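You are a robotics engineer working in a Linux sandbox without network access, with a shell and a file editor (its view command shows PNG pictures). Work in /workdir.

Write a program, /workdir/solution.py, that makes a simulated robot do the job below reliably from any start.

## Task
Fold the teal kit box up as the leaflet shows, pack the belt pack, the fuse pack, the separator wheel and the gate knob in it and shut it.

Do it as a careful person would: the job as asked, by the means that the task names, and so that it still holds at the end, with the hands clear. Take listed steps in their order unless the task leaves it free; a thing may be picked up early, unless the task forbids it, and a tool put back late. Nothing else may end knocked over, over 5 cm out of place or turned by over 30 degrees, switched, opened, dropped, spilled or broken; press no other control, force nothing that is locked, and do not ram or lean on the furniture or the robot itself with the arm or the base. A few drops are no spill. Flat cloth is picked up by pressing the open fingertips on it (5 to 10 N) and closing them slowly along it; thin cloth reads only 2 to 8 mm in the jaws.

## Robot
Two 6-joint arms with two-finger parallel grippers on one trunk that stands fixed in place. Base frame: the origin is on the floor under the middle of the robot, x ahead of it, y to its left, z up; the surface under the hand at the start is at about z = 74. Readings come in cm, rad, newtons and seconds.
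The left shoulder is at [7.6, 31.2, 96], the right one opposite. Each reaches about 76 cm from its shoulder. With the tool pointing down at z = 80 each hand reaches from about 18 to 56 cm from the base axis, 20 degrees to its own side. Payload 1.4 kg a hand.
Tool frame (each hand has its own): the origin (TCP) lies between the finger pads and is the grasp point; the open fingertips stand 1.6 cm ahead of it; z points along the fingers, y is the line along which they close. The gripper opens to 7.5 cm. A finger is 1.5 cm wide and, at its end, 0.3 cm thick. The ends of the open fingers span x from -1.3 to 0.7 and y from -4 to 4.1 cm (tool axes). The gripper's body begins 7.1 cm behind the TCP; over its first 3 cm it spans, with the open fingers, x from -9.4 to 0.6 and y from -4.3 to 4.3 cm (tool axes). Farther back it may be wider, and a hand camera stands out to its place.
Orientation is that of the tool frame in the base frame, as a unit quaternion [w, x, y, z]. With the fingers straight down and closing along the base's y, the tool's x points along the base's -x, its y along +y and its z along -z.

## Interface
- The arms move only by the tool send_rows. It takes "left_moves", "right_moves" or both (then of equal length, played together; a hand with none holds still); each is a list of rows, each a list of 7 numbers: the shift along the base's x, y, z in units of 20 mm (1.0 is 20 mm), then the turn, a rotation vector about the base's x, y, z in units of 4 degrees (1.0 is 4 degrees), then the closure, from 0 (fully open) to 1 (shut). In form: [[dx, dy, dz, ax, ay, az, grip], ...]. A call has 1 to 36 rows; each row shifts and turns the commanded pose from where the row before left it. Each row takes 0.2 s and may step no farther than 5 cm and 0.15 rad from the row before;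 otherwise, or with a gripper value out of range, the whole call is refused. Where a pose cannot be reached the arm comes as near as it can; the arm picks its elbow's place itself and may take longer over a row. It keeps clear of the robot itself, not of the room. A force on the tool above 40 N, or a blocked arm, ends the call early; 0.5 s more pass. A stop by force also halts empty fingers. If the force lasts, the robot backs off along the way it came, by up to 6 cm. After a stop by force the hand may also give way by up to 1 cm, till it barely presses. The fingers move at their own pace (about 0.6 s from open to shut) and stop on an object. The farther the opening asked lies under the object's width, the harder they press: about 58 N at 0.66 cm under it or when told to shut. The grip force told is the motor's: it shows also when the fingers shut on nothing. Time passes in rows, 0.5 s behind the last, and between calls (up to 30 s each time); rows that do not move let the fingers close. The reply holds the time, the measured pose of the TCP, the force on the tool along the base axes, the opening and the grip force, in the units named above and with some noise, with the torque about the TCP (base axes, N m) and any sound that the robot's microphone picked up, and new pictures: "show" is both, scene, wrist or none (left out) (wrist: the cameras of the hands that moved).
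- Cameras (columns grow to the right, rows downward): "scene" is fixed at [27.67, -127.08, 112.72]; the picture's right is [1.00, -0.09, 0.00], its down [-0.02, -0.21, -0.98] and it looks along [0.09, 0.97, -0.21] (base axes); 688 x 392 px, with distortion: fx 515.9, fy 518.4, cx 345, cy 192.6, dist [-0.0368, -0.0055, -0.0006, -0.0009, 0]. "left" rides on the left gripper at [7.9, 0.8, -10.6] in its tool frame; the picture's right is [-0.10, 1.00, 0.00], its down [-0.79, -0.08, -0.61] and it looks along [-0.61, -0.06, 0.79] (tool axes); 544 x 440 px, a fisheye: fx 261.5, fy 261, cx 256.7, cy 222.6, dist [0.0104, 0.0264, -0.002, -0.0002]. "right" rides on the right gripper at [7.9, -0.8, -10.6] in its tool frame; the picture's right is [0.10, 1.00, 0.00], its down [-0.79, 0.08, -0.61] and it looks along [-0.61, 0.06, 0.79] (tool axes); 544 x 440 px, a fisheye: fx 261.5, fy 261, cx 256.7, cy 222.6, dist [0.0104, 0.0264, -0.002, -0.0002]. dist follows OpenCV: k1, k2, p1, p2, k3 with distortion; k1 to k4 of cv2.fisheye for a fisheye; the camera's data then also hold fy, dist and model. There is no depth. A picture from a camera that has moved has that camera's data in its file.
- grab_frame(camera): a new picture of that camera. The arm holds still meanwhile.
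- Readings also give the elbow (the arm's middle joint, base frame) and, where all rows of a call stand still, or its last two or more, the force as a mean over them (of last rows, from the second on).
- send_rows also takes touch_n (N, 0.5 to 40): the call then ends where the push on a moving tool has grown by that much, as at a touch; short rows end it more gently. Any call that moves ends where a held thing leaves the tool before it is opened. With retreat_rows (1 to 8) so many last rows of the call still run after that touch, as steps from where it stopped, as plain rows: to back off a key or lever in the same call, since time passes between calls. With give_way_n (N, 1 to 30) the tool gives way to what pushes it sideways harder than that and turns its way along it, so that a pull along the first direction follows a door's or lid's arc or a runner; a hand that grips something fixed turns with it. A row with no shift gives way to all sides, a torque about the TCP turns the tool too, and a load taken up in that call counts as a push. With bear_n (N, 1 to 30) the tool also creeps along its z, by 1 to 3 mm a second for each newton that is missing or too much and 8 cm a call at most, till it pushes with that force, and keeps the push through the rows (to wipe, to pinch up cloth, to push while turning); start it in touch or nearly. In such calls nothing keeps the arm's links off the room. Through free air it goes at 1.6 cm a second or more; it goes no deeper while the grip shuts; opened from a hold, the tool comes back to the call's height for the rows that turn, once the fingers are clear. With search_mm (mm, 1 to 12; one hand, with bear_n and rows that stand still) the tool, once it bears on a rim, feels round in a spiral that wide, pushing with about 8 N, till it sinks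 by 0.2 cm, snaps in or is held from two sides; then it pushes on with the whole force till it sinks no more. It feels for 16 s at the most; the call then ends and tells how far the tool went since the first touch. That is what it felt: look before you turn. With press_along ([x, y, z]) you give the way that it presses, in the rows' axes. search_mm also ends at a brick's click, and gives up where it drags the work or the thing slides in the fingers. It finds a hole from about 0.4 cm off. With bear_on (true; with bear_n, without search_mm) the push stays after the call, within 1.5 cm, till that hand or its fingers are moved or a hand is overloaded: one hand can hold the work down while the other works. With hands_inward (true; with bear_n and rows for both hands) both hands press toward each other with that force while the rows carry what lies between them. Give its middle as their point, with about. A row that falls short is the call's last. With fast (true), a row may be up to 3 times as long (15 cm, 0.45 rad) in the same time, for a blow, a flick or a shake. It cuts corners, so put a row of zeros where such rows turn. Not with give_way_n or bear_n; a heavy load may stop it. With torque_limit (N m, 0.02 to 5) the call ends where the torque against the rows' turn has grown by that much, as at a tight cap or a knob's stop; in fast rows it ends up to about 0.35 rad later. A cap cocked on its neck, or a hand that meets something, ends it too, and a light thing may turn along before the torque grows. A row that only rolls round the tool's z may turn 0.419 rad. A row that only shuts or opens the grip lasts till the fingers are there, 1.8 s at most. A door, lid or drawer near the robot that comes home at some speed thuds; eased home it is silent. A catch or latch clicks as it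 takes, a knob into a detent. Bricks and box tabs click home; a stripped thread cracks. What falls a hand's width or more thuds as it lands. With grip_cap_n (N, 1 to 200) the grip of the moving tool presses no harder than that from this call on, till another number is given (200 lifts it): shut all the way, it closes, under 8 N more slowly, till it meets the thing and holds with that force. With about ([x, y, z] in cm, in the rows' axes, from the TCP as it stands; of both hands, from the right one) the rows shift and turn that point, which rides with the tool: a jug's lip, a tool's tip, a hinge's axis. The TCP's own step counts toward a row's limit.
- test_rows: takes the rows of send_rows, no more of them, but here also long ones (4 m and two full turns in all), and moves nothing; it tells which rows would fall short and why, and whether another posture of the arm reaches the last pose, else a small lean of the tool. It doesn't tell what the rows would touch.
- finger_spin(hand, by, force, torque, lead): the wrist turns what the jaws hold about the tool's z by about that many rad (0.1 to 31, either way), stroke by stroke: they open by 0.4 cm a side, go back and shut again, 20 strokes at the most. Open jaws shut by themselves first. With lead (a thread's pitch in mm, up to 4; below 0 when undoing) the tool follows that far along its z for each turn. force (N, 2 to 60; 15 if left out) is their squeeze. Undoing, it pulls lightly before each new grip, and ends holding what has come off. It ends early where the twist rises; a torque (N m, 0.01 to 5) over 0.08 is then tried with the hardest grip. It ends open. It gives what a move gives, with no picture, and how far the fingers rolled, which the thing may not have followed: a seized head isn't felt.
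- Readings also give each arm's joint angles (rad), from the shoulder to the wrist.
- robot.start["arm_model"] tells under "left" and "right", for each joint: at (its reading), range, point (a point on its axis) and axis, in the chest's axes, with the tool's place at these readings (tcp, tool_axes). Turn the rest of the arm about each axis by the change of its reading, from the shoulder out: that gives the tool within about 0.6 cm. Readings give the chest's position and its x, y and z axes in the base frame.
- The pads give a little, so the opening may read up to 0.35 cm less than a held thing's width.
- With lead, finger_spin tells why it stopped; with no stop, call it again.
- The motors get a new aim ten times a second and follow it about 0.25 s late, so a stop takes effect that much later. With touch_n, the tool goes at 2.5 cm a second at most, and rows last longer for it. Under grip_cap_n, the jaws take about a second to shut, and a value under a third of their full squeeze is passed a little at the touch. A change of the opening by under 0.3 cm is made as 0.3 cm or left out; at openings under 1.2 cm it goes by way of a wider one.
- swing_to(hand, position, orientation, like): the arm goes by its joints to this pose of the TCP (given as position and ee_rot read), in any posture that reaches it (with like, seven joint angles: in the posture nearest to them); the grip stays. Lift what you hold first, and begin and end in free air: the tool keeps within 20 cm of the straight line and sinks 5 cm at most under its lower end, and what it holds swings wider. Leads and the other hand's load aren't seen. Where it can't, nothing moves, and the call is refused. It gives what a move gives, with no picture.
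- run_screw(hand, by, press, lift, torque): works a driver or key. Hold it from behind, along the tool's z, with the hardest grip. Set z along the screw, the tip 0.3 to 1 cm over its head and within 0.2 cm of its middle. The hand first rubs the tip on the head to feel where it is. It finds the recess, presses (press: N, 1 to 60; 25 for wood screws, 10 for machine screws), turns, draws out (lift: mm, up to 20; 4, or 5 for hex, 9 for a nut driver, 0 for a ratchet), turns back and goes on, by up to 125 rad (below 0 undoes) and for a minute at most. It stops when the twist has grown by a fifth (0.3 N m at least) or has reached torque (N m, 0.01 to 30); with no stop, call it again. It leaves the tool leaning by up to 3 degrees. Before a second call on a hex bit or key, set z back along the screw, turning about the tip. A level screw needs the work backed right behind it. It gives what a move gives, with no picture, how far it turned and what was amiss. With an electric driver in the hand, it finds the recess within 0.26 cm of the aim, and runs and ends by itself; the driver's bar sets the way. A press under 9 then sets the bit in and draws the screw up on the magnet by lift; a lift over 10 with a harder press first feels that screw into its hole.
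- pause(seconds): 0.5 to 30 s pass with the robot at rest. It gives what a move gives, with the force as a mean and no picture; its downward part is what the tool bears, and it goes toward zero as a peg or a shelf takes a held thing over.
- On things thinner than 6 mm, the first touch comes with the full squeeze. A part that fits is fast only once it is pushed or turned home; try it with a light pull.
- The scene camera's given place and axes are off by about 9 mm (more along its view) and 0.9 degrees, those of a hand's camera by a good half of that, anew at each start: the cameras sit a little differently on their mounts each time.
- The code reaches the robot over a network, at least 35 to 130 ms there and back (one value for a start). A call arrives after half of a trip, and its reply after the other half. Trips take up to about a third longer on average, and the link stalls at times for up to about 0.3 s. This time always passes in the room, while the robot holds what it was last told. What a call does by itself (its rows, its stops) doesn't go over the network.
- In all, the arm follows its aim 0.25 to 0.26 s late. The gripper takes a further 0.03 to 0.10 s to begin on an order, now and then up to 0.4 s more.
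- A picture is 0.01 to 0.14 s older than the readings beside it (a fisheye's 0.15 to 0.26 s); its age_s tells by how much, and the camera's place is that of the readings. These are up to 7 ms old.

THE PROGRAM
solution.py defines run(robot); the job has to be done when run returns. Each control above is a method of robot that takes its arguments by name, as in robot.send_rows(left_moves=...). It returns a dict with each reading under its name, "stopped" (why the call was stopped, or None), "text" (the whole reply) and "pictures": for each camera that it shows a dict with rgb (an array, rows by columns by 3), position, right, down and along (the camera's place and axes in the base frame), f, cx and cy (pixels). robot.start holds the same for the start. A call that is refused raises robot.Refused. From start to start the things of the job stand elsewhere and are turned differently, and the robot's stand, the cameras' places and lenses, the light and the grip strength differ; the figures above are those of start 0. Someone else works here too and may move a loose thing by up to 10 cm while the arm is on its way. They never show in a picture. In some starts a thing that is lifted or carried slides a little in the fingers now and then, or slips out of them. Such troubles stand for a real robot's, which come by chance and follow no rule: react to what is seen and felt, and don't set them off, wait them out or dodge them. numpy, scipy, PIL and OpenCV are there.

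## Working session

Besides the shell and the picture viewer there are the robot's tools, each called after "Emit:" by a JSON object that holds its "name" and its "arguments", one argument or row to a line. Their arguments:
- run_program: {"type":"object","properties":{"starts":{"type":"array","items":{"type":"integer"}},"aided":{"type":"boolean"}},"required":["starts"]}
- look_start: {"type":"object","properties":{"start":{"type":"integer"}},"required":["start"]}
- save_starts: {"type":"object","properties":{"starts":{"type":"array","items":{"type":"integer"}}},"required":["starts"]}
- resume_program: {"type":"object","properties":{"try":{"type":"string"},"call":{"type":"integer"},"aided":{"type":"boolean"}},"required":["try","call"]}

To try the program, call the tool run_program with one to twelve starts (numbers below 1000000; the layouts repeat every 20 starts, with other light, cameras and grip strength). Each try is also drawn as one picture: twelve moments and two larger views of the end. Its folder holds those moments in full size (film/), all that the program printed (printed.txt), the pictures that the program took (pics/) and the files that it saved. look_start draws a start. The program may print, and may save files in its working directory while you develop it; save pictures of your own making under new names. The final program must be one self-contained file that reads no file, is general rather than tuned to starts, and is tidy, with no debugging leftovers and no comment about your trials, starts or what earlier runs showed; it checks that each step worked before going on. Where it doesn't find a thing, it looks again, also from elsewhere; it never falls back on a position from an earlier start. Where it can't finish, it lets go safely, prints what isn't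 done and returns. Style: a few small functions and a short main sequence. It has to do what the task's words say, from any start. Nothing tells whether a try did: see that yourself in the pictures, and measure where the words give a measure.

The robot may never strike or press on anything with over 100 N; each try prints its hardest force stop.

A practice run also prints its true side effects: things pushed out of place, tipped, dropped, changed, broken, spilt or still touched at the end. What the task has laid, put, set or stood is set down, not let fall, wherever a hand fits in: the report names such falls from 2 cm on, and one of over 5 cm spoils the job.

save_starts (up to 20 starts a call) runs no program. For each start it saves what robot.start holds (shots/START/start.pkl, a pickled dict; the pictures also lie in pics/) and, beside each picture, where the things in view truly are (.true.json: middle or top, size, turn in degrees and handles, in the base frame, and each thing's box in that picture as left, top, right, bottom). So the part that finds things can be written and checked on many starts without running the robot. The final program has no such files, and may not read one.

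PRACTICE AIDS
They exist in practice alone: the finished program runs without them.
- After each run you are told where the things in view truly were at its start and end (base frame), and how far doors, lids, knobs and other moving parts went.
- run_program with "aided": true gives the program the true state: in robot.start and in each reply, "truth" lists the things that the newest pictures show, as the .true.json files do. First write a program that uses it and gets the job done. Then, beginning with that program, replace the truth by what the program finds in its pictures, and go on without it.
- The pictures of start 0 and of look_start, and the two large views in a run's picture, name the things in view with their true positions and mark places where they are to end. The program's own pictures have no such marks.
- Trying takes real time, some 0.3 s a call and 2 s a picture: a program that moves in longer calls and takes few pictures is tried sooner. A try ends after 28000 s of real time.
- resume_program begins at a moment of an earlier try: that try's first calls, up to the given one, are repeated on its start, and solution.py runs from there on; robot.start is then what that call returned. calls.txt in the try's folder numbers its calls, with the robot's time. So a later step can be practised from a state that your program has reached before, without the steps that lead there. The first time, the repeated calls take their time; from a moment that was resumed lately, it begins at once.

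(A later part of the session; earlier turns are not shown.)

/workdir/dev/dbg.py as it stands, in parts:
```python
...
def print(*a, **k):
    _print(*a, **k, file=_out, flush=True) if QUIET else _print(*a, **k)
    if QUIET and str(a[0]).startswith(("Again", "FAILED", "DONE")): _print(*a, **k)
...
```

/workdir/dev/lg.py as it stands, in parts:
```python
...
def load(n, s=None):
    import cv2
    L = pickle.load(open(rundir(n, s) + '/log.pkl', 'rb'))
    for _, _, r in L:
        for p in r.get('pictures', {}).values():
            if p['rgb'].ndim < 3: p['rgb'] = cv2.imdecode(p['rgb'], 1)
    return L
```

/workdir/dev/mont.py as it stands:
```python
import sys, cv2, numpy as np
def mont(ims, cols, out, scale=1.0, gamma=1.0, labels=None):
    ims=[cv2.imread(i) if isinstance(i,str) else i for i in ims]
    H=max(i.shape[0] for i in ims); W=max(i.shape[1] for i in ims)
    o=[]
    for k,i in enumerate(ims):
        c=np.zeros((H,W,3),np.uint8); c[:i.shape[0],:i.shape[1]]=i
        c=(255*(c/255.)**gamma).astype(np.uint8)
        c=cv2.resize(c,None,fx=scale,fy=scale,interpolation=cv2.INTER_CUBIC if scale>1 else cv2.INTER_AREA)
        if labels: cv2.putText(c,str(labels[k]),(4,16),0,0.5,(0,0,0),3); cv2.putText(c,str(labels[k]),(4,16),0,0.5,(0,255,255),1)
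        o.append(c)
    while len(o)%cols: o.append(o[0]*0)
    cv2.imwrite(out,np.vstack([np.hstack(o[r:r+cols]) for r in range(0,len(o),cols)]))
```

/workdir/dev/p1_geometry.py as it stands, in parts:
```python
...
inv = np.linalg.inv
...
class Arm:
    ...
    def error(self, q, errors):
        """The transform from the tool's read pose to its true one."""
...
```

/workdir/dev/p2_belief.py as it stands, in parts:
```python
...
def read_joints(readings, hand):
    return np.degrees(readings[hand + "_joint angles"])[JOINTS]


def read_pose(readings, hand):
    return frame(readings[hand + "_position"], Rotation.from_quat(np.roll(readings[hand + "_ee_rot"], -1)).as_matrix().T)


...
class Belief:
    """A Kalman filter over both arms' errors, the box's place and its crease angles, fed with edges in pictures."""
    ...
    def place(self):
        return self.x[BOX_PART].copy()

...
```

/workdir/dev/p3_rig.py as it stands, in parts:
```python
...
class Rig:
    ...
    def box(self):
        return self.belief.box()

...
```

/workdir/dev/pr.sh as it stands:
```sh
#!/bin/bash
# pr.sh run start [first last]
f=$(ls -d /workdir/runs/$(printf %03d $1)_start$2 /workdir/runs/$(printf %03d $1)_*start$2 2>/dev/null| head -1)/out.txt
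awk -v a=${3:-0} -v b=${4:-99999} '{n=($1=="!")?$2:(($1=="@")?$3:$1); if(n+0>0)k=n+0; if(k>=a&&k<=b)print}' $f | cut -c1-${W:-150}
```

Emit:
{"name": "run_program", "arguments": {
  "starts": [32,25,30,28,23,34],
  "aided": true
}}

```text
start 32: the program ran to its end; ended at 1191 s after 672 calls; force stops 0; side effects: none; picture: runs/064_start32/film.png
truly, at the start (base frame, cm): teal kit box middle [45.2, -8.7, 74.1], turned -13.0 degrees; belt pack middle [60.1, 34.1, 74.9], turned 98.0 degrees; teal kit box inside top [45.2, -8.5, 74.3], turned -13.0 degrees; fuse pack middle [40.5, 32.1, 74.8], turned 124.0 degrees; separator wheel middle [51.0, -43.0, 74.9], turned -112.0 degrees; gate knob middle [56.8, -30.3, 75.0], turned -96.0 degrees; teal kit box left back ear middle [35.6, 4.6, 74.1], turned to 0.0 degrees (shut 90.0, open 0.0); teal kit box left lid wing middle [39.2, 15.0, 74.1], turned to 0.0 degrees (shut 90.0, open 0.0); teal kit box left front ear middle [30.7, -16.3, 74.1], turned to -0.0 degrees (shut 90.0, open 0.0); teal kit box left side middle [33.1, -5.8, 74.1], turned to 0.0 degrees (shut 90.0, open 0.0); teal kit box front wall middle [42.7, -19.3, 74.1], turned to -0.0 degrees (shut 90.0, open 0.0); teal kit box wall top middle [42.0, -22.3, 74.1], turned to -0.0 degrees (shut 90.0, open 0.0); teal kit box inner wall middle [41.3, -25.3, 74.1], turned to -0.0 degrees (shut 90.0, open 0.0); teal kit box back wall middle [47.7, 1.9, 74.1], turned to -0.0 degrees (shut 90.0, open 0.0); teal kit box lid middle [50.1, 12.1, 74.1], turned to 0.0 degrees (shut 90.0, open 0.0); teal kit box lid flap middle [52.4, 21.7, 74.1], turned to 0.0 degrees (shut 90.0, open 0.0)
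truly, at the end (base frame, cm): teal kit box middle [48.9, -10.0, 74.1], turned 1.0 degrees; belt pack middle [51.4, 38.3, 74.9], turned 104.0 degrees; teal kit box inside top [48.9, -9.8, 74.3], turned 1.0 degrees; fuse pack middle [40.5, 36.4, 74.8], turned 130.0 degrees; separator wheel middle [51.0, -43.0, 74.9], turned -112.0 degrees; gate knob middle [47.6, -37.4, 75.0], turned -104.0 degrees; teal kit box wall top middle [48.9, -17.9, 79.7], turned to 89.6 degrees (shut 90.0, open 0.0); teal kit box front wall middle [49.0, -18.2, 76.9], turned to 89.5 degrees (shut 90.0, open 0.0); teal kit box inner wall middle [48.9, -17.5, 76.9], turned to 89.6 degrees (shut 90.0, open 0.0); teal kit box lid flap middle [48.5, 21.3, 74.2], turned to 0.3 degrees (shut 90.0, open 0.0); teal kit box left side middle [39.3, -10.1, 76.9], turned to 91.2 degrees (shut 90.0, open 0.0); teal kit box left lid wing middle [37.3, 11.5, 74.2], turned to 0.0 degrees (shut 90.0, open 0.0); teal kit box lid middle [48.6, 11.3, 74.1], turned to -0.0 degrees (shut 90.0, open 0.0); teal kit box left back ear middle [42.1, -2.2, 76.8], turned to 88.4 degrees (shut 90.0, open 0.0); teal kit box right lid wing middle [57.5, 11.8, 76.2], turned to 98.8 degrees (shut 90.0, open 0.0); teal kit box right side middle [58.6, -9.9, 76.9], turned to 89.2 degrees (shut 90.0, open 0.0)
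truly, parts that move: teal kit box left back ear turns from 90 (shut) to 0 (open) degrees: 0 at the start, -71.9 to 172 on the way, 88.4 at the end; teal kit box left lid wing turns from 90 (shut) to 0 (open) degrees: 0 at the start, 0 to 5.3 on the way, 0 at the end; teal kit box left front ear turns from 90 (shut) to 0 (open) degrees: -0 at the start, -71.9 to 172 on the way, 89.6 at the end; teal kit box left side turns from 90 (shut) to 0 (open) degrees: 0 at the start, 0 to 159 on the way, 91.2 at the end; teal kit box front wall turns from 90 (shut) to 0 (open) degrees: -0 at the start, -0.1 to 90.2 on the way, 89.5 at the end; teal kit box wall top turns from 90 (shut) to 0 (open) degrees: -0 at the start, -0.4 to 97.8 on the way, 89.6 at the end; teal kit box inner wall turns from 90 (shut) to 0 (open) degrees: -0 at the start, -0 to 110.7 on the way, 89.6 at the end; teal kit box back wall turns from 90 (shut) to 0 (open) degrees: -0 at the start, -0.1 to 0.2 on the way, 0 at the end
Again: the finger slipped off the card's edge.
Again: the finger slipped off the card's edge.
Again: the finger slipped off the card's edge.
Again: the finger slipped off the card's edge.
Again: the finger slipped off the card's edge.
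Again: the finger slipped off the card's edge.
Again: the finger slipped off the card's edge.
Again: the finger slipped off the card's edge.
FAILED ['run:1621', 'job:1489', 'fold_up:1479', 'fold:1345', 'repeat:1024'] Failed('the near wing does not stay folded')

start 25: the program ran to its end; ended at 1354 s after 740 calls; force stops 0; side effects: none; picture: runs/064_start25/film.png
truly, at the start (base frame, cm): teal kit box middle [46.4, -11.5, 74.1], turned 38.0 degrees; belt pack middle [57.7, 38.9, 74.9], turned 67.0 degrees; teal kit box inside top [46.3, -11.4, 74.3], turned 38.0 degrees; fuse pack middle [62.5, 17.1, 74.8], turned 37.0 degrees; separator wheel middle [62.2, -45.1, 74.9], turned 90.0 degrees; gate knob middle [35.7, -42.0, 75.0], turned -61.0 degrees; teal kit box left side middle [36.6, -19.1, 74.1], turned to 0.0 degrees (shut 90.0, open 0.0); teal kit box left lid wing middle [24.2, -1.3, 74.1], turned to 0.0 degrees (shut 90.0, open 0.0); teal kit box lid middle [33.4, 5.4, 74.1], turned to -0.0 degrees (shut 90.0, open 0.0); teal kit box lid flap middle [27.3, 13.2, 74.1], turned to 0.0 degrees (shut 90.0, open 0.0); teal kit box left back ear middle [30.0, -10.6, 74.1], turned to 0.0 degrees (shut 90.0, open 0.0); teal kit box left front ear middle [43.2, -27.6, 74.1], turned to -0.0 degrees (shut 90.0, open 0.0); teal kit box back wall middle [39.7, -2.9, 74.1], turned to -0.0 degrees (shut 90.0, open 0.0); teal kit box right lid wing middle [42.1, 12.5, 74.1], turned to 0.0 degrees (shut 90.0, open 0.0); teal kit box front wall middle [53.1, -20.2, 74.1], turned to -0.0 degrees (shut 90.0, open 0.0); teal kit box wall top middle [55.0, -22.6, 74.1], turned to -0.0 degrees (shut 90.0, open 0.0)
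truly, at the end (base frame, cm): teal kit box wall top middle [37.5, -12.1, 79.7], turned to 88.4 degrees (shut 90.0, open 0.0); teal kit box front wall middle [37.5, -12.4, 76.9], turned to 89.5 degrees (shut 90.0, open 0.0); teal kit box inner wall middle [37.5, -11.7, 77.0], turned to 90.9 degrees (shut 90.0, open 0.0); teal kit box lid flap middle [37.5, -11.3, 77.3], turned to 87.4 degrees (shut 90.0, open 0.0); teal kit box back wall middle [37.4, 4.0, 76.9], turned to 87.7 degrees (shut 90.0, open 0.0); teal kit box lid middle [37.4, -3.5, 79.6], turned to 92.4 degrees (shut 90.0, open 0.0); teal kit box left back ear middle [30.6, 3.6, 76.9], turned to 89.5 degrees (shut 90.0, open 0.0); teal kit box left lid wing middle [28.4, -3.9, 77.5], turned to 93.8 degrees (shut 90.0, open 0.0); teal kit box left side middle [27.7, -4.3, 76.9], turned to 89.3 degrees (shut 90.0, open 0.0); teal kit box right side middle [47.1, -4.2, 76.9], turned to 89.3 degrees (shut 90.0, open 0.0)
truly, parts that move: teal kit box left side turns from 90 (shut) to 0 (open) degrees: 0 at the start, 0 to 147.8 on the way, 89.3 at the end; teal kit box left lid wing turns from 90 (shut) to 0 (open) degrees: 0 at the start, 0 to 158.8 on the way, 93.8 at the end; teal kit box lid turns from 90 (shut) to 0 (open) degrees: -0 at the start, -0.6 to 92.4 on the way, 92.4 at the end; teal kit box lid flap turns from 90 (shut) to 0 (open) degrees: 0 at the start, 0 to 104.5 on the way, 87.4 at the end; teal kit box left back ear turns from 90 (shut) to 0 (open) degrees: 0 at the start, -31.8 to 172 on the way, 89.5 at the end; teal kit box left front ear turns from 90 (shut) to 0 (open) degrees: -0 at the start, -31.9 to 172 on the way, 89.6 at the end; teal kit box back wall turns from 90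 (shut) to 0 (open) degrees: -0 at the start, -0.1 to 90.5 on the way, 87.7 at the end; teal kit box right lid wing turns from 90 (shut) to 0 (open) degrees: 0 at the start, 0 to 167.8 on the way, 98.1 at the end
Again: the finger slipped off the card's edge.
Again: the finger slipped off the card's edge.
Again: a move was stopped.
DONE

start 30: the program ran to its end; ended at 1325 s after 711 calls; force stops 0; side effects: none; picture: runs/064_start30/film.png
truly, at the start (base frame, cm): teal kit box middle [47.8, 1.0, 74.1], turned 16.0 degrees; belt pack middle [67.3, 29.4, 74.9], turned 149.0 degrees; teal kit box inside top [47.8, 1.1, 74.3], turned 16.0 degrees; fuse pack middle [45.1, 40.4, 74.8], turned 40.0 degrees; separator wheel middle [40.0, -41.3, 74.9], turned -16.0 degrees; gate knob middle [46.2, -29.6, 75.0], turned -157.0 degrees; teal kit box left front ear middle [38.9, -12.8, 74.1], turned to -0.0 degrees (shut 90.0, open 0.0); teal kit box left side middle [35.9, -2.5, 74.1], turned to 0.0 degrees (shut 90.0, open 0.0); teal kit box left lid wing middle [30.9, 18.6, 74.1], turned to 0.0 degrees (shut 90.0, open 0.0); teal kit box left back ear middle [32.9, 7.9, 74.1], turned to 0.0 degrees (shut 90.0, open 0.0); teal kit box lid middle [41.9, 21.5, 74.1], turned to 0.0 degrees (shut 90.0, open 0.0); teal kit box back wall middle [44.8, 11.5, 74.1], turned to -0.0 degrees (shut 90.0, open 0.0); teal kit box front wall middle [50.9, -9.5, 74.1], turned to -0.0 degrees (shut 90.0, open 0.0); teal kit box wall top middle [51.8, -12.5, 74.1], turned to -0.0 degrees (shut 90.0, open 0.0); teal kit box lid flap middle [39.1, 31.0, 74.1], turned to 0.0 degrees (shut 90.0, open 0.0); teal kit box inner wall middle [52.6, -15.4, 74.1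], turned to -0.0 degrees (shut 90.0, open 0.0)
truly, at the end (base frame, cm): teal kit box middle [39.1, -7.1, 74.1], turned 0.0 degrees; belt pack middle [48.2, 52.0, 74.9], turned 177.0 degrees; teal kit box inside top [39.1, -7.0, 74.3], turned 0.0 degrees; fuse pack middle [45.1, 40.4, 74.8], turned 40.0 degrees; separator wheel middle [40.0, -41.3, 74.9], turned -16.0 degrees; gate knob middle [47.3, -37.0, 75.0], turned -168.0 degrees; teal kit box lid flap middle [39.1, 22.2, 80.5], turned to 57.8 degrees (shut 90.0, open 0.0); teal kit box wall top middle [39.1, -15.0, 79.7], turned to 89.6 degrees (shut 90.0, open 0.0); teal kit box front wall middle [39.1, -15.3, 76.9], turned to 89.5 degrees (shut 90.0, open 0.0); teal kit box inner wall middle [39.1, -14.6, 76.9], turned to 89.7 degrees (shut 90.0, open 0.0); teal kit box lid middle [39.1, 13.9, 76.9], turned to -1.1 degrees (shut 90.0, open 0.0); teal kit box left front ear middle [32.4, -15.0, 76.8], turned to 89.6 degrees (shut 90.0, open 0.0); teal kit box left lid wing middle [30.2, 13.8, 79.0], turned to 98.0 degrees (shut 90.0, open 0.0); teal kit box right lid wing middle [48.0, 13.8, 79.0], turned to 99.0 degrees (shut 90.0, open 0.0); teal kit box left side middle [29.5, -7.1, 76.9], turned to 91.2 degrees (shut 90.0, open 0.0); teal kit box right side middle [48.8, -7.2, 76.9], turned to 89.2 degrees (shut 90.0, open 0.0)
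truly, parts that move: teal kit box left front ear turns from 90 (shut) to 0 (open) degrees: -0 at the start, -73.1 to 172 on the way, 89.6 at the end; teal kit box left side turns from 90 (shut) to 0 (open) degrees: 0 at the start, 0 to 159.3 on the way, 91.2 at the end; teal kit box left lid wing turns from 90 (shut) to 0 (open) degrees: 0 at the start, 0 to 164.3 on the way, 98 at the end; teal kit box left back ear turns from 90 (shut) to 0 (open) degrees: 0 at the start, -73 to 171.1 on the way, 87.6 at the end; teal kit box lid turns from 90 (shut) to 0 (open) degrees: 0 at the start, -1.1 to 14.1 on the way, -1.1 at the end; teal kit box back wall turns from 90 (shut) to 0 (open) degrees: -0 at the start, -0.1 to 0.9 on the way, 0 at the end; teal kit box front wall turns from 90 (shut) to 0 (open) degrees: -0 at the start, -0 to 90.4 on the way, 89.5 at the end; teal kit box wall top turns from 90 (shut) to 0 (open) degrees: -0 at the start, -0.3 to 97.3 on the way, 89.6 at the end
Again: the finger slipped off the card's edge.
Again: the finger slipped off the card's edge.
Again: the finger slipped off the card's edge.
Again: the finger slipped off the card's edge.
Again: there is nothing under the fingers.
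Again: there is nothing under the fingers.
Again: there is nothing under the fingers.
Again: there is nothing under the fingers.
FAILED ['run:1621', 'job:1489', 'fold_up:1481', 'work_lid:1465', 'repeat:1024'] Failed('the back wall does not stay up')

start 28: the program ran to its end; ended at 1216 s after 698 calls; force stops 0; side effects: none; picture: runs/064_start28/film.png
truly, at the start (base frame, cm): teal kit box middle [38.4, -5.7, 74.1], turned -29.0 degrees; belt pack middle [60.4, 36.0, 74.9], turned -36.0 degrees; teal kit box inside top [38.5, -5.5, 74.3], turned -29.0 degrees; fuse pack middle [26.3, 33.5, 74.8], turned -52.0 degrees; separator wheel middle [54.7, -33.8, 74.9], turned -30.0 degrees; gate knob middle [33.2, -31.9, 75.0], turned 153.0 degrees; teal kit box front wall middle [33.2, -15.3, 74.1], turned to -0.0 degrees (shut 90.0, open 0.0); teal kit box wall top middle [31.7, -18.0, 74.1], turned to -0.0 degrees (shut 90.0, open 0.0); teal kit box left lid wing middle [38.9, 18.8, 74.1], turned to 0.0 degrees (shut 90.0, open 0.0); teal kit box inner wall middle [30.2, -20.7, 74.1], turned to -0.0 degrees (shut 90.0, open 0.0); teal kit box left back ear middle [32.7, 9.7, 74.1], turned to 0.0 degrees (shut 90.0, open 0.0); teal kit box right front ear middle [44.1, -21.1, 74.1], turned to -0.0 degrees (shut 90.0, open 0.0); teal kit box lid middle [48.6, 13.0, 74.1], turned to 0.0 degrees (shut 90.0, open 0.0); teal kit box back wall middle [43.6, 3.9, 74.1], turned to -0.0 degrees (shut 90.0, open 0.0); teal kit box right side middle [49.3, -11.7, 74.1], turned to 0.0 degrees (shut 90.0, open 0.0); teal kit box left front ear middle [22.4, -9.2, 74.1], turned to -0.0 degrees (shut 90.0, open 0.0)
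truly, at the end (base frame, cm): teal kit box middle [36.9, -5.0, 74.1], turned 1.0 degrees; belt pack middle [50.8, 37.6, 74.9], turned -33.0 degrees; teal kit box inside top [36.9, -4.9, 74.3], turned 1.0 degrees; fuse pack middle [26.3, 33.5, 74.8], turned -52.0 degrees; separator wheel middle [51.4, -37.2, 74.9], turned -47.0 degrees; gate knob middle [35.7, -37.0, 75.0], turned 144.0 degrees; teal kit box lid flap middle [36.6, 25.0, 76.2], turned to 61.7 degrees (shut 90.0, open 0.0); teal kit box left lid wing middle [27.8, 16.5, 76.3], turned to 97.8 degrees (shut 90.0, open 0.0); teal kit box lid middle [36.7, 16.3, 74.1], turned to -0.0 degrees (shut 90.0, open 0.0); teal kit box wall top middle [37.0, -12.9, 79.7], turned to 89.0 degrees (shut 90.0, open 0.0); teal kit box front wall middle [37.0, -13.2, 76.9], turned to 89.5 degrees (shut 90.0, open 0.0); teal kit box right lid wing middle [45.5, 16.7, 76.2], turned to 98.6 degrees (shut 90.0, open 0.0); teal kit box inner wall middle [37.0, -12.5, 77.0], turned to 90.2 degrees (shut 90.0, open 0.0); teal kit box left front ear middle [30.3, -13.0, 76.9], turned to 89.6 degrees (shut 90.0, open 0.0); teal kit box back wall middle [36.8, 5.9, 74.1], turned to 0.0 degrees (shut 90.0, open 0.0); teal kit box left side middle [27.2, -5.1, 76.9], turned to 89.2 degrees (shut 90.0, open 0.0)
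truly, parts that move: teal kit box front wall turns from 90 (shut) to 0 (open) degrees: -0 at the start, -0.1 to 90.2 on the way, 89.5 at the end; teal kit box wall top turns from 90 (shut) to 0 (open) degrees: -0 at the start, -0.4 to 97.4 on the way, 89 at the end; teal kit box left lid wing turns from 90 (shut) to 0 (open) degrees: 0 at the start, 0 to 164.1 on the way, 97.8 at the end; teal kit box inner wall turns from 90 (shut) to 0 (open) degrees: -0 at the start, -0 to 109.7 on the way, 90.2 at the end; teal kit box left back ear turns from 90 (shut) to 0 (open) degrees: 0 at the start, -27.9 to 172 on the way, 87.8 at the end; teal kit box right front ear turns from 90 (shut) to 0 (open) degrees: -0 at the start, -48.9 to 172 on the way, 89.6 at the end; teal kit box lid turns from 90 (shut) to 0 (open) degrees: 0 at the start, -0.2 to 0.1 on the way, -0 at the end; teal kit box back wall turns from 90 (shut) to 0 (open) degrees: -0 at the start, -0.1 to 1.4 on the way, 0 at the end
Again: the finger slipped off the card's edge.
Again: the finger slipped off the card's edge.
Again: the finger slipped off the card's edge.
Again: there is nothing under the fingers.
Again: there is nothing under the fingers.
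Again: there is nothing under the fingers.
Again: there is nothing under the fingers.
Again: there is nothing under the fingers.
Again: there is nothing under the fingers.
FAILED ['run:1621', 'job:1489', 'fold_up:1481', 'work_lid:1465', 'repeat:1024'] Failed('the back wall does not stay up')

start 23: the program ran to its end; ended at 1031 s after 574 calls; force stops 2, the hardest at 43 N; side effects: none; picture: runs/064_start23/film.png
truly, at the start (base frame, cm): teal kit box middle [35.6, -0.3, 74.1], turned 27.0 degrees; belt pack middle [46.9, 33.4, 74.9], turned -13.0 degrees; teal kit box inside top [35.6, -0.2, 74.3], turned 27.0 degrees; fuse pack middle [35.1, 34.2, 74.8], turned 138.0 degrees; separator wheel middle [45.6, -25.7, 74.9], turned 168.0 degrees; gate knob middle [46.0, -36.8, 75.0], turned -47.0 degrees; teal kit box back wall middle [30.7, 9.4, 74.1], turned to -0.0 degrees (shut 90.0, open 0.0); teal kit box left front ear middle [29.5, -15.5, 74.1], turned to -0.0 degrees (shut 90.0, open 0.0); teal kit box lid middle [26.0, 18.7, 74.1], turned to -0.0 degrees (shut 90.0, open 0.0); teal kit box left side middle [24.6, -5.9, 74.1], turned to 0.0 degrees (shut 90.0, open 0.0); teal kit box front wall middle [40.6, -10.1, 74.1], turned to -0.0 degrees (shut 90.0, open 0.0); teal kit box right back ear middle [41.8, 14.9, 74.1], turned to 0.0 degrees (shut 90.0, open 0.0); teal kit box wall top middle [42.0, -12.8, 74.1], turned to -0.0 degrees (shut 90.0, open 0.0); teal kit box right lid wing middle [35.9, 24.1, 74.1], turned to 0.0 degrees (shut 90.0, open 0.0); teal kit box inner wall middle [43.4, -15.5, 74.1], turned to -0.0 degrees (shut 90.0, open 0.0); teal kit box left back ear middle [19.7, 3.7, 74.1], turned to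 0.0 degrees (shut 90.0, open 0.0)
truly, at the end (base frame, cm): teal kit box middle [38.4, -7.3, 74.1], turned 0.0 degrees; belt pack middle [48.4, 36.4, 74.9], turned -9.0 degrees; teal kit box inside top [38.4, -7.1, 74.3], turned 0.0 degrees; fuse pack middle [38.4, 42.8, 74.8], turned 153.0 degrees; separator wheel middle [41.4, -42.8, 74.9], turned 144.0 degrees; gate knob middle [46.0, -36.8, 75.0], turned -47.0 degrees; teal kit box lid flap middle [38.4, 23.9, 74.8], turned to 0.6 degrees (shut 90.0, open 0.0); teal kit box wall top middle [38.4, -20.7, 76.4], turned to 51.7 degrees (shut 90.0, open 0.0); teal kit box inner wall middle [38.4, -18.9, 78.6], turned to 64.1 degrees (shut 90.0, open 0.0); teal kit box front wall middle [38.4, -18.1, 75.1], turned to 20.8 degrees (shut 90.0, open 0.0); teal kit box left front ear middle [31.6, -15.1, 76.9], turned to 89.6 degrees (shut 90.0, open 0.0); teal kit box lid middle [38.4, 14.0, 74.6], turned to -1.9 degrees (shut 90.0, open 0.0); teal kit box right front ear middle [46.2, -15.2, 77.7], turned to 89.3 degrees (shut 90.0, open 0.0); teal kit box left lid wing middle [27.1, 14.4, 74.6], turned to 1.1 degrees (shut 90.0, open 0.0); teal kit box right lid wing middle [49.7, 14.3, 74.6], turned to 0.0 degrees (shut 90.0, open 0.0); teal kit box left side middle [28.7, -7.3, 76.9], turned to 89.6 degrees (shut 90.0, open 0.0)
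truly, parts that move: teal kit box back wall turns from 90 (shut) to 0 (open) degrees: -0 at the start, -0.1 to 22.6 on the way, 2.9 at the end; teal kit box left front ear turns from 90 (shut) to 0 (open) degrees: -0 at the start, -67.2 to 172 on the way, 89.6 at the end; teal kit box lid turns from 90 (shut) to 0 (open) degrees: -0 at the start, -2.4 to 1.8 on the way, -1.9 at the end; teal kit box left side turns from 90 (shut) to 0 (open) degrees: 0 at the start, 0 to 157.5 on the way, 89.6 at the end; teal kit box front wall turns from 90 (shut) to 0 (open) degrees: -0 at the start, -0.1 to 90.3 on the way, 20.8 at the end; teal kit box right back ear turns from 90 (shut) to 0 (open) degrees: 0 at the start, -25.1 to 172 on the way, 89.5 at the end; teal kit box wall top turns from 90 (shut) to 0 (open) degrees: -0 at the start, -0.4 to 97.4 on the way, 51.7 at the end; teal kit box right lid wing turns from 90 (shut) to 0 (open) degrees: 0 at the start, -1.4 to 0.2 on the way, 0 at the end
Again: a move was stopped.
Again: the separator wheel has been moved.
Again: a move was stopped.
FAILED ['run:1621', 'job:1489', 'fold_up:1477', 'lock_front:1329', 'repeat:1024'] Failed('the front wall does not lock')

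start 34: the program ran to its end; ended at 1240 s after 693 calls; force stops 0; side effects: none; picture: runs/064_start34/film.png
truly, at the start (base frame, cm): teal kit box middle [37.0, -19.0, 74.1], turned -12.0 degrees; belt pack middle [66.3, 28.4, 74.9], turned -168.0 degrees; teal kit box inside top [37.1, -18.8, 74.3], turned -12.0 degrees; fuse pack middle [42.2, 19.5, 74.8], turned 172.0 degrees; separator wheel middle [44.0, -53.6, 74.9], turned -158.0 degrees; gate knob middle [51.5, -41.0, 75.0], turned -3.0 degrees; teal kit box left lid wing middle [30.5, 4.6, 74.1], turned to 0.0 degrees (shut 90.0, open 0.0); teal kit box inner wall middle [33.5, -35.7, 74.1], turned to -0.0 degrees (shut 90.0, open 0.0); teal kit box wall top middle [34.1, -32.7, 74.1], turned to -0.0 degrees (shut 90.0, open 0.0); teal kit box front wall middle [34.8, -29.7, 74.1], turned to -0.0 degrees (shut 90.0, open 0.0); teal kit box left back ear middle [27.2, -5.9, 74.1], turned to 0.0 degrees (shut 90.0, open 0.0); teal kit box right front ear middle [46.9, -32.1, 74.1], turned to -0.0 degrees (shut 90.0, open 0.0); teal kit box lid middle [41.5, 1.9, 74.1], turned to 0.0 degrees (shut 90.0, open 0.0); teal kit box back wall middle [39.3, -8.3, 74.1], turned to -0.0 degrees (shut 90.0, open 0.0); teal kit box left front ear middle [22.7, -26.9, 74.1], turned to -0.0 degrees (shut 90.0, open 0.0); teal kit box left side middle [24.9, -16.4, 74.1], turned to 0.0 degrees (shut 90.0, open 0.0)
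truly, at the end (base frame, cm): teal kit box wall top middle [37.9, -12.1, 79.7], turned to 90.4 degrees (shut 90.0, open 0.0); teal kit box front wall middle [37.9, -12.4, 76.9], turned to 89.5 degrees (shut 90.0, open 0.0); teal kit box lid flap middle [37.9, -11.2, 77.4], turned to 87.6 degrees (shut 90.0, open 0.0); teal kit box back wall middle [37.8, 4.0, 76.9], turned to 87.7 degrees (shut 90.0, open 0.0); teal kit box lid middle [37.8, -3.5, 79.7], turned to 92.1 degrees (shut 90.0, open 0.0); teal kit box left back ear middle [31.1, 3.6, 76.8], turned to 89.5 degrees (shut 90.0, open 0.0); teal kit box left lid wing middle [28.9, -3.9, 77.6], turned to 96.7 degrees (shut 90.0, open 0.0); teal kit box left side middle [28.2, -4.3, 76.9], turned to 91.2 degrees (shut 90.0, open 0.0); teal kit box right side middle [47.4, -4.2, 76.9], turned to 91.1 degrees (shut 90.0, open 0.0); leaflet middle [71.2, -20.0, 87.3], turned -82.0 degrees
truly, parts that move: teal kit box left lid wing turns from 90 (shut) to 0 (open) degrees: 0 at the start, 0 to 163.2 on the way, 96.7 at the end; teal kit box inner wall turns from 90 (shut) to 0 (open) degrees: -0 at the start, -0 to 109 on the way, 88.9 at the end; teal kit box wall top turns from 90 (shut) to 0 (open) degrees: -0 at the start, -0.3 to 97.7 on the way, 90.4 at the end; teal kit box front wall turns from 90 (shut) to 0 (open) degrees: -0 at the start, -0.1 to 90.2 on the way, 89.5 at the end; teal kit box left back ear turns from 90 (shut) to 0 (open) degrees: 0 at the start, -68.1 to 172 on the way, 89.5 at the end; teal kit box right front ear turns from 90 (shut) to 0 (open) degrees: -0 at the start, -58.1 to 172 on the way, 89.6 at the end; teal kit box lid turns from 90 (shut) to 0 (open) degrees: 0 at the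 start, -0.7 to 92.1 on the way, 92.1 at the end; teal kit box back wall turns from 90 (shut) to 0 (open) degrees: -0 at the start, -0.1 to 90.5 on the way, 87.7 at the end
DONE
```

```bash
cd /workdir/dev; W=130 ./pr.sh 64 32 | grep -n "down\|edge\|lifted\|Again\|@" | sed -n 1,75p
```

```text
1:edge 30.0 leaflet 75.0 far 37.0 near 48.0 {'gate': array([ 56.12, -31.  , 180.  ]), 'belt': array([60.26, 32.95, 97.13]), 'sepa': 
3:@ survey 32
12:116 down       r (16.3 -1.3 -0.2) off (-0.1 -0.3 0.2) F (2 1 11)
13:117 edge       r (14.7 -1 0.6) off (-0.4 0 -0.4) F (12 1 -3)
14:118 lifted     r (12.6 -1.1 4.3) off (-0.3 -0.1 0.1) F (11 0 4)
17:131 down 0     r (6.4 -1.2 2.3) off (0 -0.2 0.4) F (3 0 15) | fafrea=-25 fasi=146 fabaea=-25 (38.1 -10.8 0 0)
20:@ far_side 141
22:171 down       l (-16.9 1.5 -0.1) off (-0.5 0.5 0.3) F (-2 3 12)
23:172 edge       l (-14.7 1.4 0.7) off (0.4 0.4 -0.5) F (-9 2 -5)
24:173 lifted     l (-7.7 -0.7 5.3) off (5.1 -1.7 0.9) F (-3 3 -1)
25:Again: the finger slipped off the card's edge.
27:@ near_side 179
28:191 down       l (-16.9 1.4 0) off (-0.4 0.4 0.3) F (3 -1 12)
29:192 edge       l (-14.6 1.3 0.8) off (0.4 0.3 -0.4) F (-5 -1 -4)
30:193 lifted     l (-7.8 -0.6 5.4) off (5 -1.6 1) F (-3 4 0)
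31:Again: the finger slipped off the card's edge.
33:@ near_side_ 199
34:211 down       l (-16.8 1.2 -0.1) off (-0.4 0.2 0.3) F (-2 4 12)
35:212 edge       l (-14.6 1.1 0.7) off (0.5 0.1 -0.5) F (-10 2 -4)
36:213 lifted     l (-10.8 0.7 4.5) off (2 -0.3 0.1) F (-5 2 2)
39:227 down 2     l (-6.8 0.8 2) off (-0.5 -0.2 0.1) F (-6 4 14) | nebaea=-12 nefrea=-12 nesi=141 (48.6 -11.5 -3 0)
42:@ near_side__ 237
44:259 down 2     l (-6.2 0.7 1.7) off (-0.2 -0.3 0.4) F (-2 1 16) | nebaea=-57 nefrea=-57 nesi=155 (48.5 -11.7 -3 0)
47:@ near_side___ 269
50:@ near_back_ear 288
53:@ near_front_ear 308
57:@ far_back_ear 346
60:@ far_front_ear 365
63:388 down       r (0 -20.8 -0.2) off (0 0.1 0.1) F (3 0 12)
64:389 edge       r (0.1 -19.3 0.8) off (0.1 0.2 -0.3) F (3 -10 -4)
65:390 lifted     r (0.1 -17.2 4.5) off (0.1 0.1 -0.1) F (1 -9 3)
77:@ rolled 424
82:@ front_wall 445
83:456 down       l (15.2 23.1 -0.2) off (0.1 0.3 0.2) F (-2 1 12)
84:457 edge       l (13.5 23 0.5) off (-0.3 0.2 -0.4) F (12 0 -3)
85:458 lifted     l (11.6 23.4 3.5) off (-0.3 0.6 -0.1) F (13 1 4)
88:467 down -8    l (6.5 22.9 0.9) off (-0.1 0.1 -0.2) F (5 -2 2) | fawi=166 (38.3 -8.2 4 0)
91:@ far_wing 477
94:525 down       r (-15.6 21.1 -0.3) off (-0.5 -0.5 0.1) F (-3 -5 11)
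95:526 edge       r (-13.4 21 0.2) off (0.4 -0.6 -0.6) F (-9 -4 -3)
96:527 lifted     r (-7 23.1 4.5) off (5 1.5 0.9) F (-6 -7 0)
97:Again: the finger slipped off the card's edge.
99:@ near_wing 533
100:545 down       r (-15.7 21 -0.2) off (-0.6 -0.6 0.2) F (1 -1 10)
101:546 edge       r (-13.4 21 0.2) off (0.4 -0.6 -0.7) F (-8 -3 -4)
102:547 lifted     r (-6.9 23.1 4.6) off (5 1.5 1.1) F (-6 -7 1)
103:Again: the finger slipped off the card's edge.
105:@ near_wing_ 553
106:566 down       r (-15.9 21.1 -0.3) off (-0.7 -0.5 0.1) F (-3 -4 10)
107:567 edge       r (-13.4 21 0.4) off (0.4 -0.6 -0.4) F (-11 -6 -2)
108:568 lifted     r (-6.9 23.1 4.5) off (5 1.5 0.9) F (1 2 1)
109:Again: the finger slipped off the card's edge.
111:@ near_wing__ 574
113:605 down       r (-15.8 21 -0.2) off (-0.6 -0.6 0.2) F (3 3 12)
114:606 edge       r (-13.3 21 0.4) off (0.5 -0.6 -0.5) F (-4 5 -2)
115:607 lifted     r (-7 23 4.3) off (4.8 1.4 0.7) F (-2 -2 -1)
116:Again: the finger slipped off the card's edge.
118:@ near_wing___ 613
119:625 down       r (-15.8 21.1 -0.2) off (-0.6 -0.5 0.1) F (2 1 12)
120:626 edge       r (-13.4 21 0.6) off (0.4 -0.6 -0.3) F (-10 -3 -3)
121:627 lifted     r (-6.9 23.1 4.6) off (4.9 1.5 1.1) F (-5 -7 0)
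122:Again: the finger slipped off the card's edge.
124:@ near_wing____ 633
126:664 down       r (-15.8 21.1 -0.3) off (-0.7 -0.5 0.1) F (-1 -4 13)
127:665 edge       r (-13.4 20.9 0.3) off (0.4 -0.7 -0.5) F (-8 1 -3)
128:666 lifted     r (-7 23.1 4.6) off (4.9 1.5 1.1) F (-6 -7 0)
129:Again: the finger slipped off the card's edge.
131:@ near_wing_____ 672
```

```bash
cd /workdir/dev; cat lg.py; cat > t35.py <<'EOF'
exec(open('lib.py').read())
import sys
for d in sorted(glob.glob('/workdir/runs/06[24]_*')):
    run,s=map(int,re.findall(r'(\d+)_start(\d+)',d)[0])
    lines=open(d+'/out.txt').read().split('\n'); L=pickle.load(open(d+'/log.pkl','rb')); M=pickle.load(open(d+'/marks.pkl','rb'))
    for i,l in enumerate(lines):
        if l[4:9]=='edge ' and l[:3].strip().isdigit():
            n=int(l[:3]); h='left' if ' l (' in l else 'right'
            name,m=min(((k,m) for k,m in M.items() if m['n']>n),key=lambda km:km[1]['n'])
            B=Belief(m['model']); B.x=m['x']
            r=L[n][2]; P=inv(B.box())@B.error(h,read_joints(r,h))@read_pose(r,h)
            tip=[float(x) for x in re.findall(r'-?[\d.]+',l.split('(')[1])[:3]]
            out=np.array([np.sign(tip[0]),0,0]) if abs(tip[0])>5 else -Y
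            lean=np.degrees(np.arcsin(P[:3,1]@out*np.sign(P[:3,1]@out))); lean=np.degrees(np.arcsin(P[2,1]*-np.sign(P[:3,1]@out)))
            nxt=lines[i+1] if 'lifted' in lines[i+1] else ''
            print(run,s,n,name[:10].ljust(10),'x %.0f'%B.place[0],'lean %.1f'%lean,re.findall(r'\([^)]*\)',lines[i-1])[0],l[14:].strip(),'->',re.findall(r'off (\([^)]*\))',nxt), 'SLIP' if 'slipped' in lines[i+1]+lines[i+2] else '')
EOF
python3 t35.py | sort -k4,4 -s | cut -c1-150
```

```text
import pickle, glob, sys
def rundir(n, s=None):
    g = sorted(glob.glob('/workdir/runs/%03d_*' % int(n)))
    return g[0] if s is None else [x for x in g if ('start%d_' % s) in x + '_'][0]
def load(n, s=None):
    import cv2
    L = pickle.load(open(rundir(n, s) + '/log.pkl', 'rb'))
    for _, _, r in L:
        for p in r.get('pictures', {}).values():
            if p['rgb'].ndim < 3: p['rgb'] = cv2.imdecode(p['rgb'], 1)
    return L
62 12 114 far_side   x 37 lean 9.4 (16.3 -1.2 -0.1) r (14.7 -1 0.8) off (-0.3 0 -0.4) F (11 0 -4) -> ['(-0.5 0 0.2)'] 
62 2 112 far_side   x 37 lean 9.4 (16.3 -1.3 -0.1) r (14.7 -1.2 0.7) off (-0.3 -0.2 -0.4) F (14 2 -3) -> ['(-0.4 -0.2 0.1)'] 
62 4 114 far_side   x 37 lean 9.5 (16.5 -1.1 -0.1) r (14.8 -0.9 0.7) off (-0.3 0.1 -0.4) F (12 0 -3) -> ['(-0.5 0 0.2)'] 
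64 23 105 far_side   x 37 lean 9.6 (16.5 -1.2 0) r (14.7 -1 0.9) off (-0.4 0 -0.3) F (15 1 -3) -> ['(-0.4 -0.1 0)'] 
64 25 104 far_side   x 37 lean 9.7 (16.3 -1 0) r (14.7 -0.8 0.9) off (-0.4 0.2 -0.3) F (11 1 -3) -> ['(-0.6 0.2 0.2)'] 
64 28 99 far_side   x 36 lean 9.4 (16.4 -1.2 0) r (14.8 -1.1 0.7) off (-0.3 -0.1 -0.5) F (15 1 -4) -> ['(-0.2 -0.1 -0.1)'] 
64 30 86 far_side   x 38 lean 9.4 (16.3 -1.2 -0.1) r (14.7 -1 0.7) off (-0.3 0 -0.5) F (10 -1 -3) -> ['(-0.3 -0.1 0)'] 
64 32 117 far_side   x 37 lean 9.7 (16.3 -1.3 -0.2) r (14.7 -1 0.6) off (-0.4 0 -0.4) F (12 1 -3) -> ['(-0.3 -0.1 0.1)'] 
64 34 87 far_side   x 37 lean 9.1 (16.3 -1.1 0) r (14.8 -0.9 1) off (-0.3 0.1 -0.3) F (16 0 -3) -> ['(-0.6 0.1 0.3)'] 
62 12 427 far_wing   x 38 lean 8.7 (15.1 23.2 -0.1) l (13.6 23.1 0.4) off (-0.2 0.1 -0.6) F (11 -1 -4) -> ['(-0.1 0.2 -0.3)'] 
62 2 383 far_wing   x 37 lean 8.5 (14.9 23.5 -0.1) l (13.5 23.3 0.3) off (-0.3 0.3 -0.6) F (14 -1 -4) -> ['(-0.1 0.5 -0.2)'] 
62 4 376 far_wing   x 36 lean 8.7 (14.9 23.3 -0.1) l (13.5 23.2 0.4) off (-0.3 0.2 -0.6) F (11 -1 -4) -> ['(-0.1 0.3 -0.1)'] 
64 25 408 far_wing   x 38 lean 8.9 (15.2 22.9 -0.1) l (13.6 23 0.6) off (-0.2 0.2 -0.4) F (15 0 -3) -> ['(-0.3 0.4 -0.1)'] 
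64 28 395 far_wing   x 38 lean 9.0 (15.1 22.9 -0.1) l (13.6 23.1 0.6) off (-0.2 0.3 -0.3) F (14 0 -3) -> ['(-0.4 0.5 0)'] 
64 30 470 far_wing   x 37 lean 9.2 (14.9 23.1 -0.1) l (13.5 22.8 0.6) off (-0.3 0 -0.3) F (10 1 -4) -> ['(-0.3 0.3 0)'] 
64 32 457 far_wing   x 38 lean 9.4 (15.2 23.1 -0.2) l (13.5 23 0.5) off (-0.3 0.2 -0.4) F (12 0 -3) -> ['(-0.3 0.6 -0.1)'] 
64 34 386 far_wing   x 37 lean 9.3 (14.8 23 -0.1) l (13.4 23 0.6) off (-0.4 0.2 -0.4) F (11 0 -3) -> ['(-0.4 0.5 0)'] 
62 2 493 flap       x 39 lean -12.8 (-0.4 35.1 -0.2) l (-0.3 33.2 0.3) off (-0.3 -0.3 -0.6) F (2 8 -3) -> ['(-0.4 0.2 -0.4)'] 
62 4 465 flap       x 40 lean -12.5 (-0.1 35.1 -0.2) l (0 33.3 0.2) off (0 -0.2 -0.6) F (0 7 -3) -> ['(-0.1 0.1 -0.3)'] 
64 25 515 flap       x 40 lean -12.5 (0.1 35 -0.2) l (0 33.2 0.6) off (0 -0.3 -0.3) F (-1 10 -4) -> ['(0 -0.1 0)'] 
64 28 592 flap       x 40 lean -12.5 (0.4 35.1 -0.3) l (0.3 33.3 0.7) off (0.3 -0.2 -0.1) F (0 9 -4) -> ['(0.3 -0.3 0.2)'] 
64 30 580 flap       x 40 lean -13.1 (-0.2 35.1 -0.3) l (0 33.2 0.4) off (0 -0.3 -0.3) F (0 8 -4) -> ['(-0.1 -0.1 0)'] 
64 34 496 flap       x 39 lean -12.7 (-0.2 35.1 -0.3) l (-0.1 33.2 0.6) off (-0.1 -0.3 -0.2) F (4 8 -4) -> ['(-0.2 -0.1 0)'] 
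64 23 335 front_wall x 37 lean 11.9 (-0.1 -20.8 -0.2) r (0 -19.2 1) off (0 0.3 0) F (2 -9 -2) -> ['(0 0.4 0.2)'] 
62 12 170 near_side  x 47 lean 6.5 (-16.9 1.2 0) l (-14.7 1 0.7) off (0.4 0.5 -0.5) F (-9 3 -4) -> ['(4.3 -0.8 0.4)'] SLIP
62 2 167 near_side  x 43 lean 7.0 (-16.9 1.1 0) l (-14.7 1.1 0.9) off (0.4 0.6 -0.3) F (-4 -5 -3) -> ['(0.1 0.9 -0.3)'] 
62 4 169 near_side  x 40 lean 7.1 (-17 1.1 0) l (-14.7 1.1 0.8) off (0.4 0.6 -0.4) F (-5 -3 -4) -> ['(0.1 0.7 0)'] 
64 23 158 near_side  x 42 lean 7.0 (-16.8 1.6 -0.2) l (-14.5 1.7 0.5) off (0.6 0.7 -0.5) F (-8 1 -4) -> ['(0.1 1.1 -0.4)'] 
64 25 159 near_side  x 44 lean 6.7 (-16.8 1.5 0) l (-14.7 1.4 0.7) off (0.4 0.4 -0.4) F (-5 -4 -4) -> ['(4.4 -1 0.5)'] SLIP
64 28 154 near_side  x 43 lean 6.6 (-16.8 1.5 -0.1) l (-14.7 1.3 0.7) off (0.4 0.3 -0.4) F (-9 2 -4) -> ['(4.3 -1 0.5)'] SLIP
64 30 139 near_side  x 42 lean 6.5 (-17 1.7 -0.1) l (-14.6 1.8 0.6) off (0.5 0.8 -0.6) F (-5 -3 -4) -> ['(4.5 -1 0.3)'] SLIP
64 32 172 near_side  x 47 lean 6.4 (-16.9 1.5 -0.1) l (-14.7 1.4 0.7) off (0.4 0.4 -0.5) F (-9 2 -5) -> ['(5.1 -1.7 0.9)'] SLIP
64 34 142 near_side  x 43 lean 6.8 (-16.9 1.6 -0.1) l (-14.7 1.7 0.7) off (0.4 0.7 -0.4) F (-6 -1 -4) -> ['(0.2 1.1 -0.3)'] 
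62 12 189 near_side_ x 47 lean 7.3 (-16.9 1 -0.1) l (-14.3 0.9 0.8) off (0.7 0.4 -0.3) F (-8 0 -1) -> ['(3.3 -0.5 0.3)'] SLIP
64 25 179 near_side_ x 44 lean 7.3 (-16.9 1.5 0) l (-14.5 1.3 0.8) off (0.6 0.3 -0.4) F (-8 3 -3) -> ['(2.7 -0.2 0)'] SLIP
64 28 174 near_side_ x 43 lean 7.2 (-16.9 1.6 -0.1) l (-14.6 1.4 0.8) off (0.5 0.4 -0.3) F (-9 1 -3) -> ['(2.5 -0.1 0)'] SLIP
64 30 158 near_side_ x 43 lean 6.6 (-16.9 1.5 -0.1) l (-14.6 1.7 0.6) off (0.5 0.7 -0.5) F (-5 -3 -3) -> ['(4.5 -1 0.4)'] SLIP
64 30 178 near_side_ x 43 lean 6.7 (-16.9 1.4 -0.1) l (-14.6 1.7 0.5) off (0.5 0.7 -0.6) F (-9 3 -5) -> ['(4.8 -1.1 0.5)'] SLIP
64 30 215 near_side_ x 42 lean 6.6 (-17 1.6 -0.1) l (-14.7 1.7 0.5) off (0.4 0.7 -0.7) F (-7 0 -4) -> ['(4.4 -1 0.3)'] SLIP
64 30 234 near_side_ x 43 lean 6.6 (-17 1.6 -0.1) l (-14.6 1.7 0.6) off (0.4 0.7 -0.5) F (-4 -5 -3) -> ['(0.1 1.4 -0.8)'] 
64 32 192 near_side_ x 48 lean 6.4 (-16.9 1.4 0) l (-14.6 1.3 0.8) off (0.4 0.3 -0.4) F (-5 -1 -4) -> ['(5 -1.6 1)'] SLIP
64 32 212 near_side_ x 48 lean 6.2 (-16.8 1.2 -0.1) l (-14.6 1.1 0.7) off (0.5 0.1 -0.5) F (-10 2 -4) -> ['(2 -0.3 0.1)'] 
62 2 436 near_wing  x 42 lean 6.7 (-15.6 21.8 -0.2) r (-13.3 21.6 0.5) off (0.5 -0.9 -0.4) F (-9 -3 -5) -> ['(0.3 -1.1 -0.1)'] 
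62 4 427 near_wing  x 40 lean 6.2 (-15.6 21.9 -0.1) r (-13.4 21.9 0.5) off (0.4 -0.6 -0.5) F (-6 4 -3) -> ['(0 -0.9 -0.3)'] 
64 25 459 near_wing  x 45 lean 6.9 (-15.5 21 -0.1) r (-13.4 20.9 0.4) off (0.4 -0.7 -0.6) F (-8 2 -3) -> ['(0.3 -1.1 -0.5)'] 
64 28 446 near_wing  x 43 lean 7.0 (-15.6 21 -0.1) r (-13.2 21 0.6) off (0.6 -0.6 -0.4) F (-9 -4 -5) -> ['(4.6 1.3 0.6)'] SLIP
64 30 522 near_wing  x 43 lean 6.6 (-15.6 20.9 -0.1) r (-13.4 21 0.5) off (0.4 -0.6 -0.4) F (-6 4 -4) -> ['(0.2 -1 -0.3)'] 
64 32 526 near_wing  x 48 lean 6.7 (-15.6 21.1 -0.3) r (-13.4 21 0.2) off (0.4 -0.6 -0.6) F (-9 -4 -3) -> ['(5 1.5 0.9)'] SLIP
64 34 437 near_wing  x 43 lean 7.5 (-15.8 21.2 0) r (-13.4 21.1 0.6) off (0.4 -0.5 -0.4) F (-6 2 -4) -> ['(0.3 -0.8 -0.2)'] 
64 28 484 near_wing_ x 43 lean 7.2 (-15.5 20.9 -0.1) r (-13.2 20.9 0.7) off (0.6 -0.7 -0.2) F (-5 4 -3) -> ['(1.5 -0.4 0)'] 
64 32 546 near_wing_ x 49 lean 6.6 (-15.7 21 -0.2) r (-13.4 21 0.2) off (0.4 -0.6 -0.7) F (-8 -3 -4) -> ['(5 1.5 1.1)'] SLIP
64 32 567 near_wing_ x 50 lean 6.6 (-15.9 21.1 -0.3) r (-13.4 21 0.4) off (0.4 -0.6 -0.4) F (-11 -6 -2) -> ['(5 1.5 0.9)'] SLIP
64 32 606 near_wing_ x 49 lean 6.9 (-15.8 21 -0.2) r (-13.3 21 0.4) off (0.5 -0.6 -0.5) F (-4 5 -2) -> ['(4.8 1.4 0.7)'] SLIP
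64 32 626 near_wing_ x 50 lean 6.8 (-15.8 21.1 -0.2) r (-13.4 21 0.6) off (0.4 -0.6 -0.3) F (-10 -3 -3) -> ['(4.9 1.5 1.1)'] SLIP
64 32 665 near_wing_ x 49 lean 6.8 (-15.8 21.1 -0.3) r (-13.4 20.9 0.3) off (0.4 -0.7 -0.5) F (-8 1 -3) -> ['(4.9 1.5 1.1)'] SLIP
62 12 364 rolled     x 38 lean 12.9 (-0.2 -21 -0.2) r (-0.1 -19.3 0.9) off (-0.1 0.3 -0.2) F (0 -9 -2) -> ['(-0.1 0.2 0)'] 
62 2 316 rolled     x 37 lean 12.9 (0 -21.2 -0.2) r (0.1 -19.3 0.8) off (0.1 0.2 -0.3) F (2 -8 -2) -> ['(0.1 0.2 -0.1)'] 
62 4 313 rolled     x 36 lean 12.0 (-0.2 -20.7 -0.1) r (-0.1 -19.4 0.8) off (-0.1 0.2 -0.4) F (1 -9 -3) -> ['(-0.1 0.1 -0.1)'] 
64 25 342 rolled     x 37 lean 12.2 (0 -20.8 -0.2) r (0.1 -19.3 0.9) off (0.1 0.2 -0.2) F (2 -11 -2) -> ['(0.1 0.3 0)'] 
64 28 331 rolled     x 37 lean 12.2 (-0.1 -20.7 -0.3) r (0 -19.3 0.6) off (0 0.2 -0.4) F (1 -10 -2) -> ['(0 0 -0.2)'] 
64 30 404 rolled     x 37 lean 12.6 (0 -20.9 -0.2) r (0 -19.3 0.8) off (0 0.2 -0.3) F (1 -9 -3) -> ['(0.1 0 -0.3)'] 
64 32 389 rolled     x 38 lean 12.5 (0 -20.8 -0.2) r (0.1 -19.3 0.8) off (0.1 0.2 -0.3) F (3 -10 -4) -> ['(0.1 0.1 -0.1)'] 
64 34 323 rolled     x 37 lean 12.2 (-0.2 -20.9 -0.1) r (-0.1 -19.2 1.1) off (-0.1 0.3 0) F (4 -10 -3) -> ['(-0.1 0.5 0.3)'] 
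```

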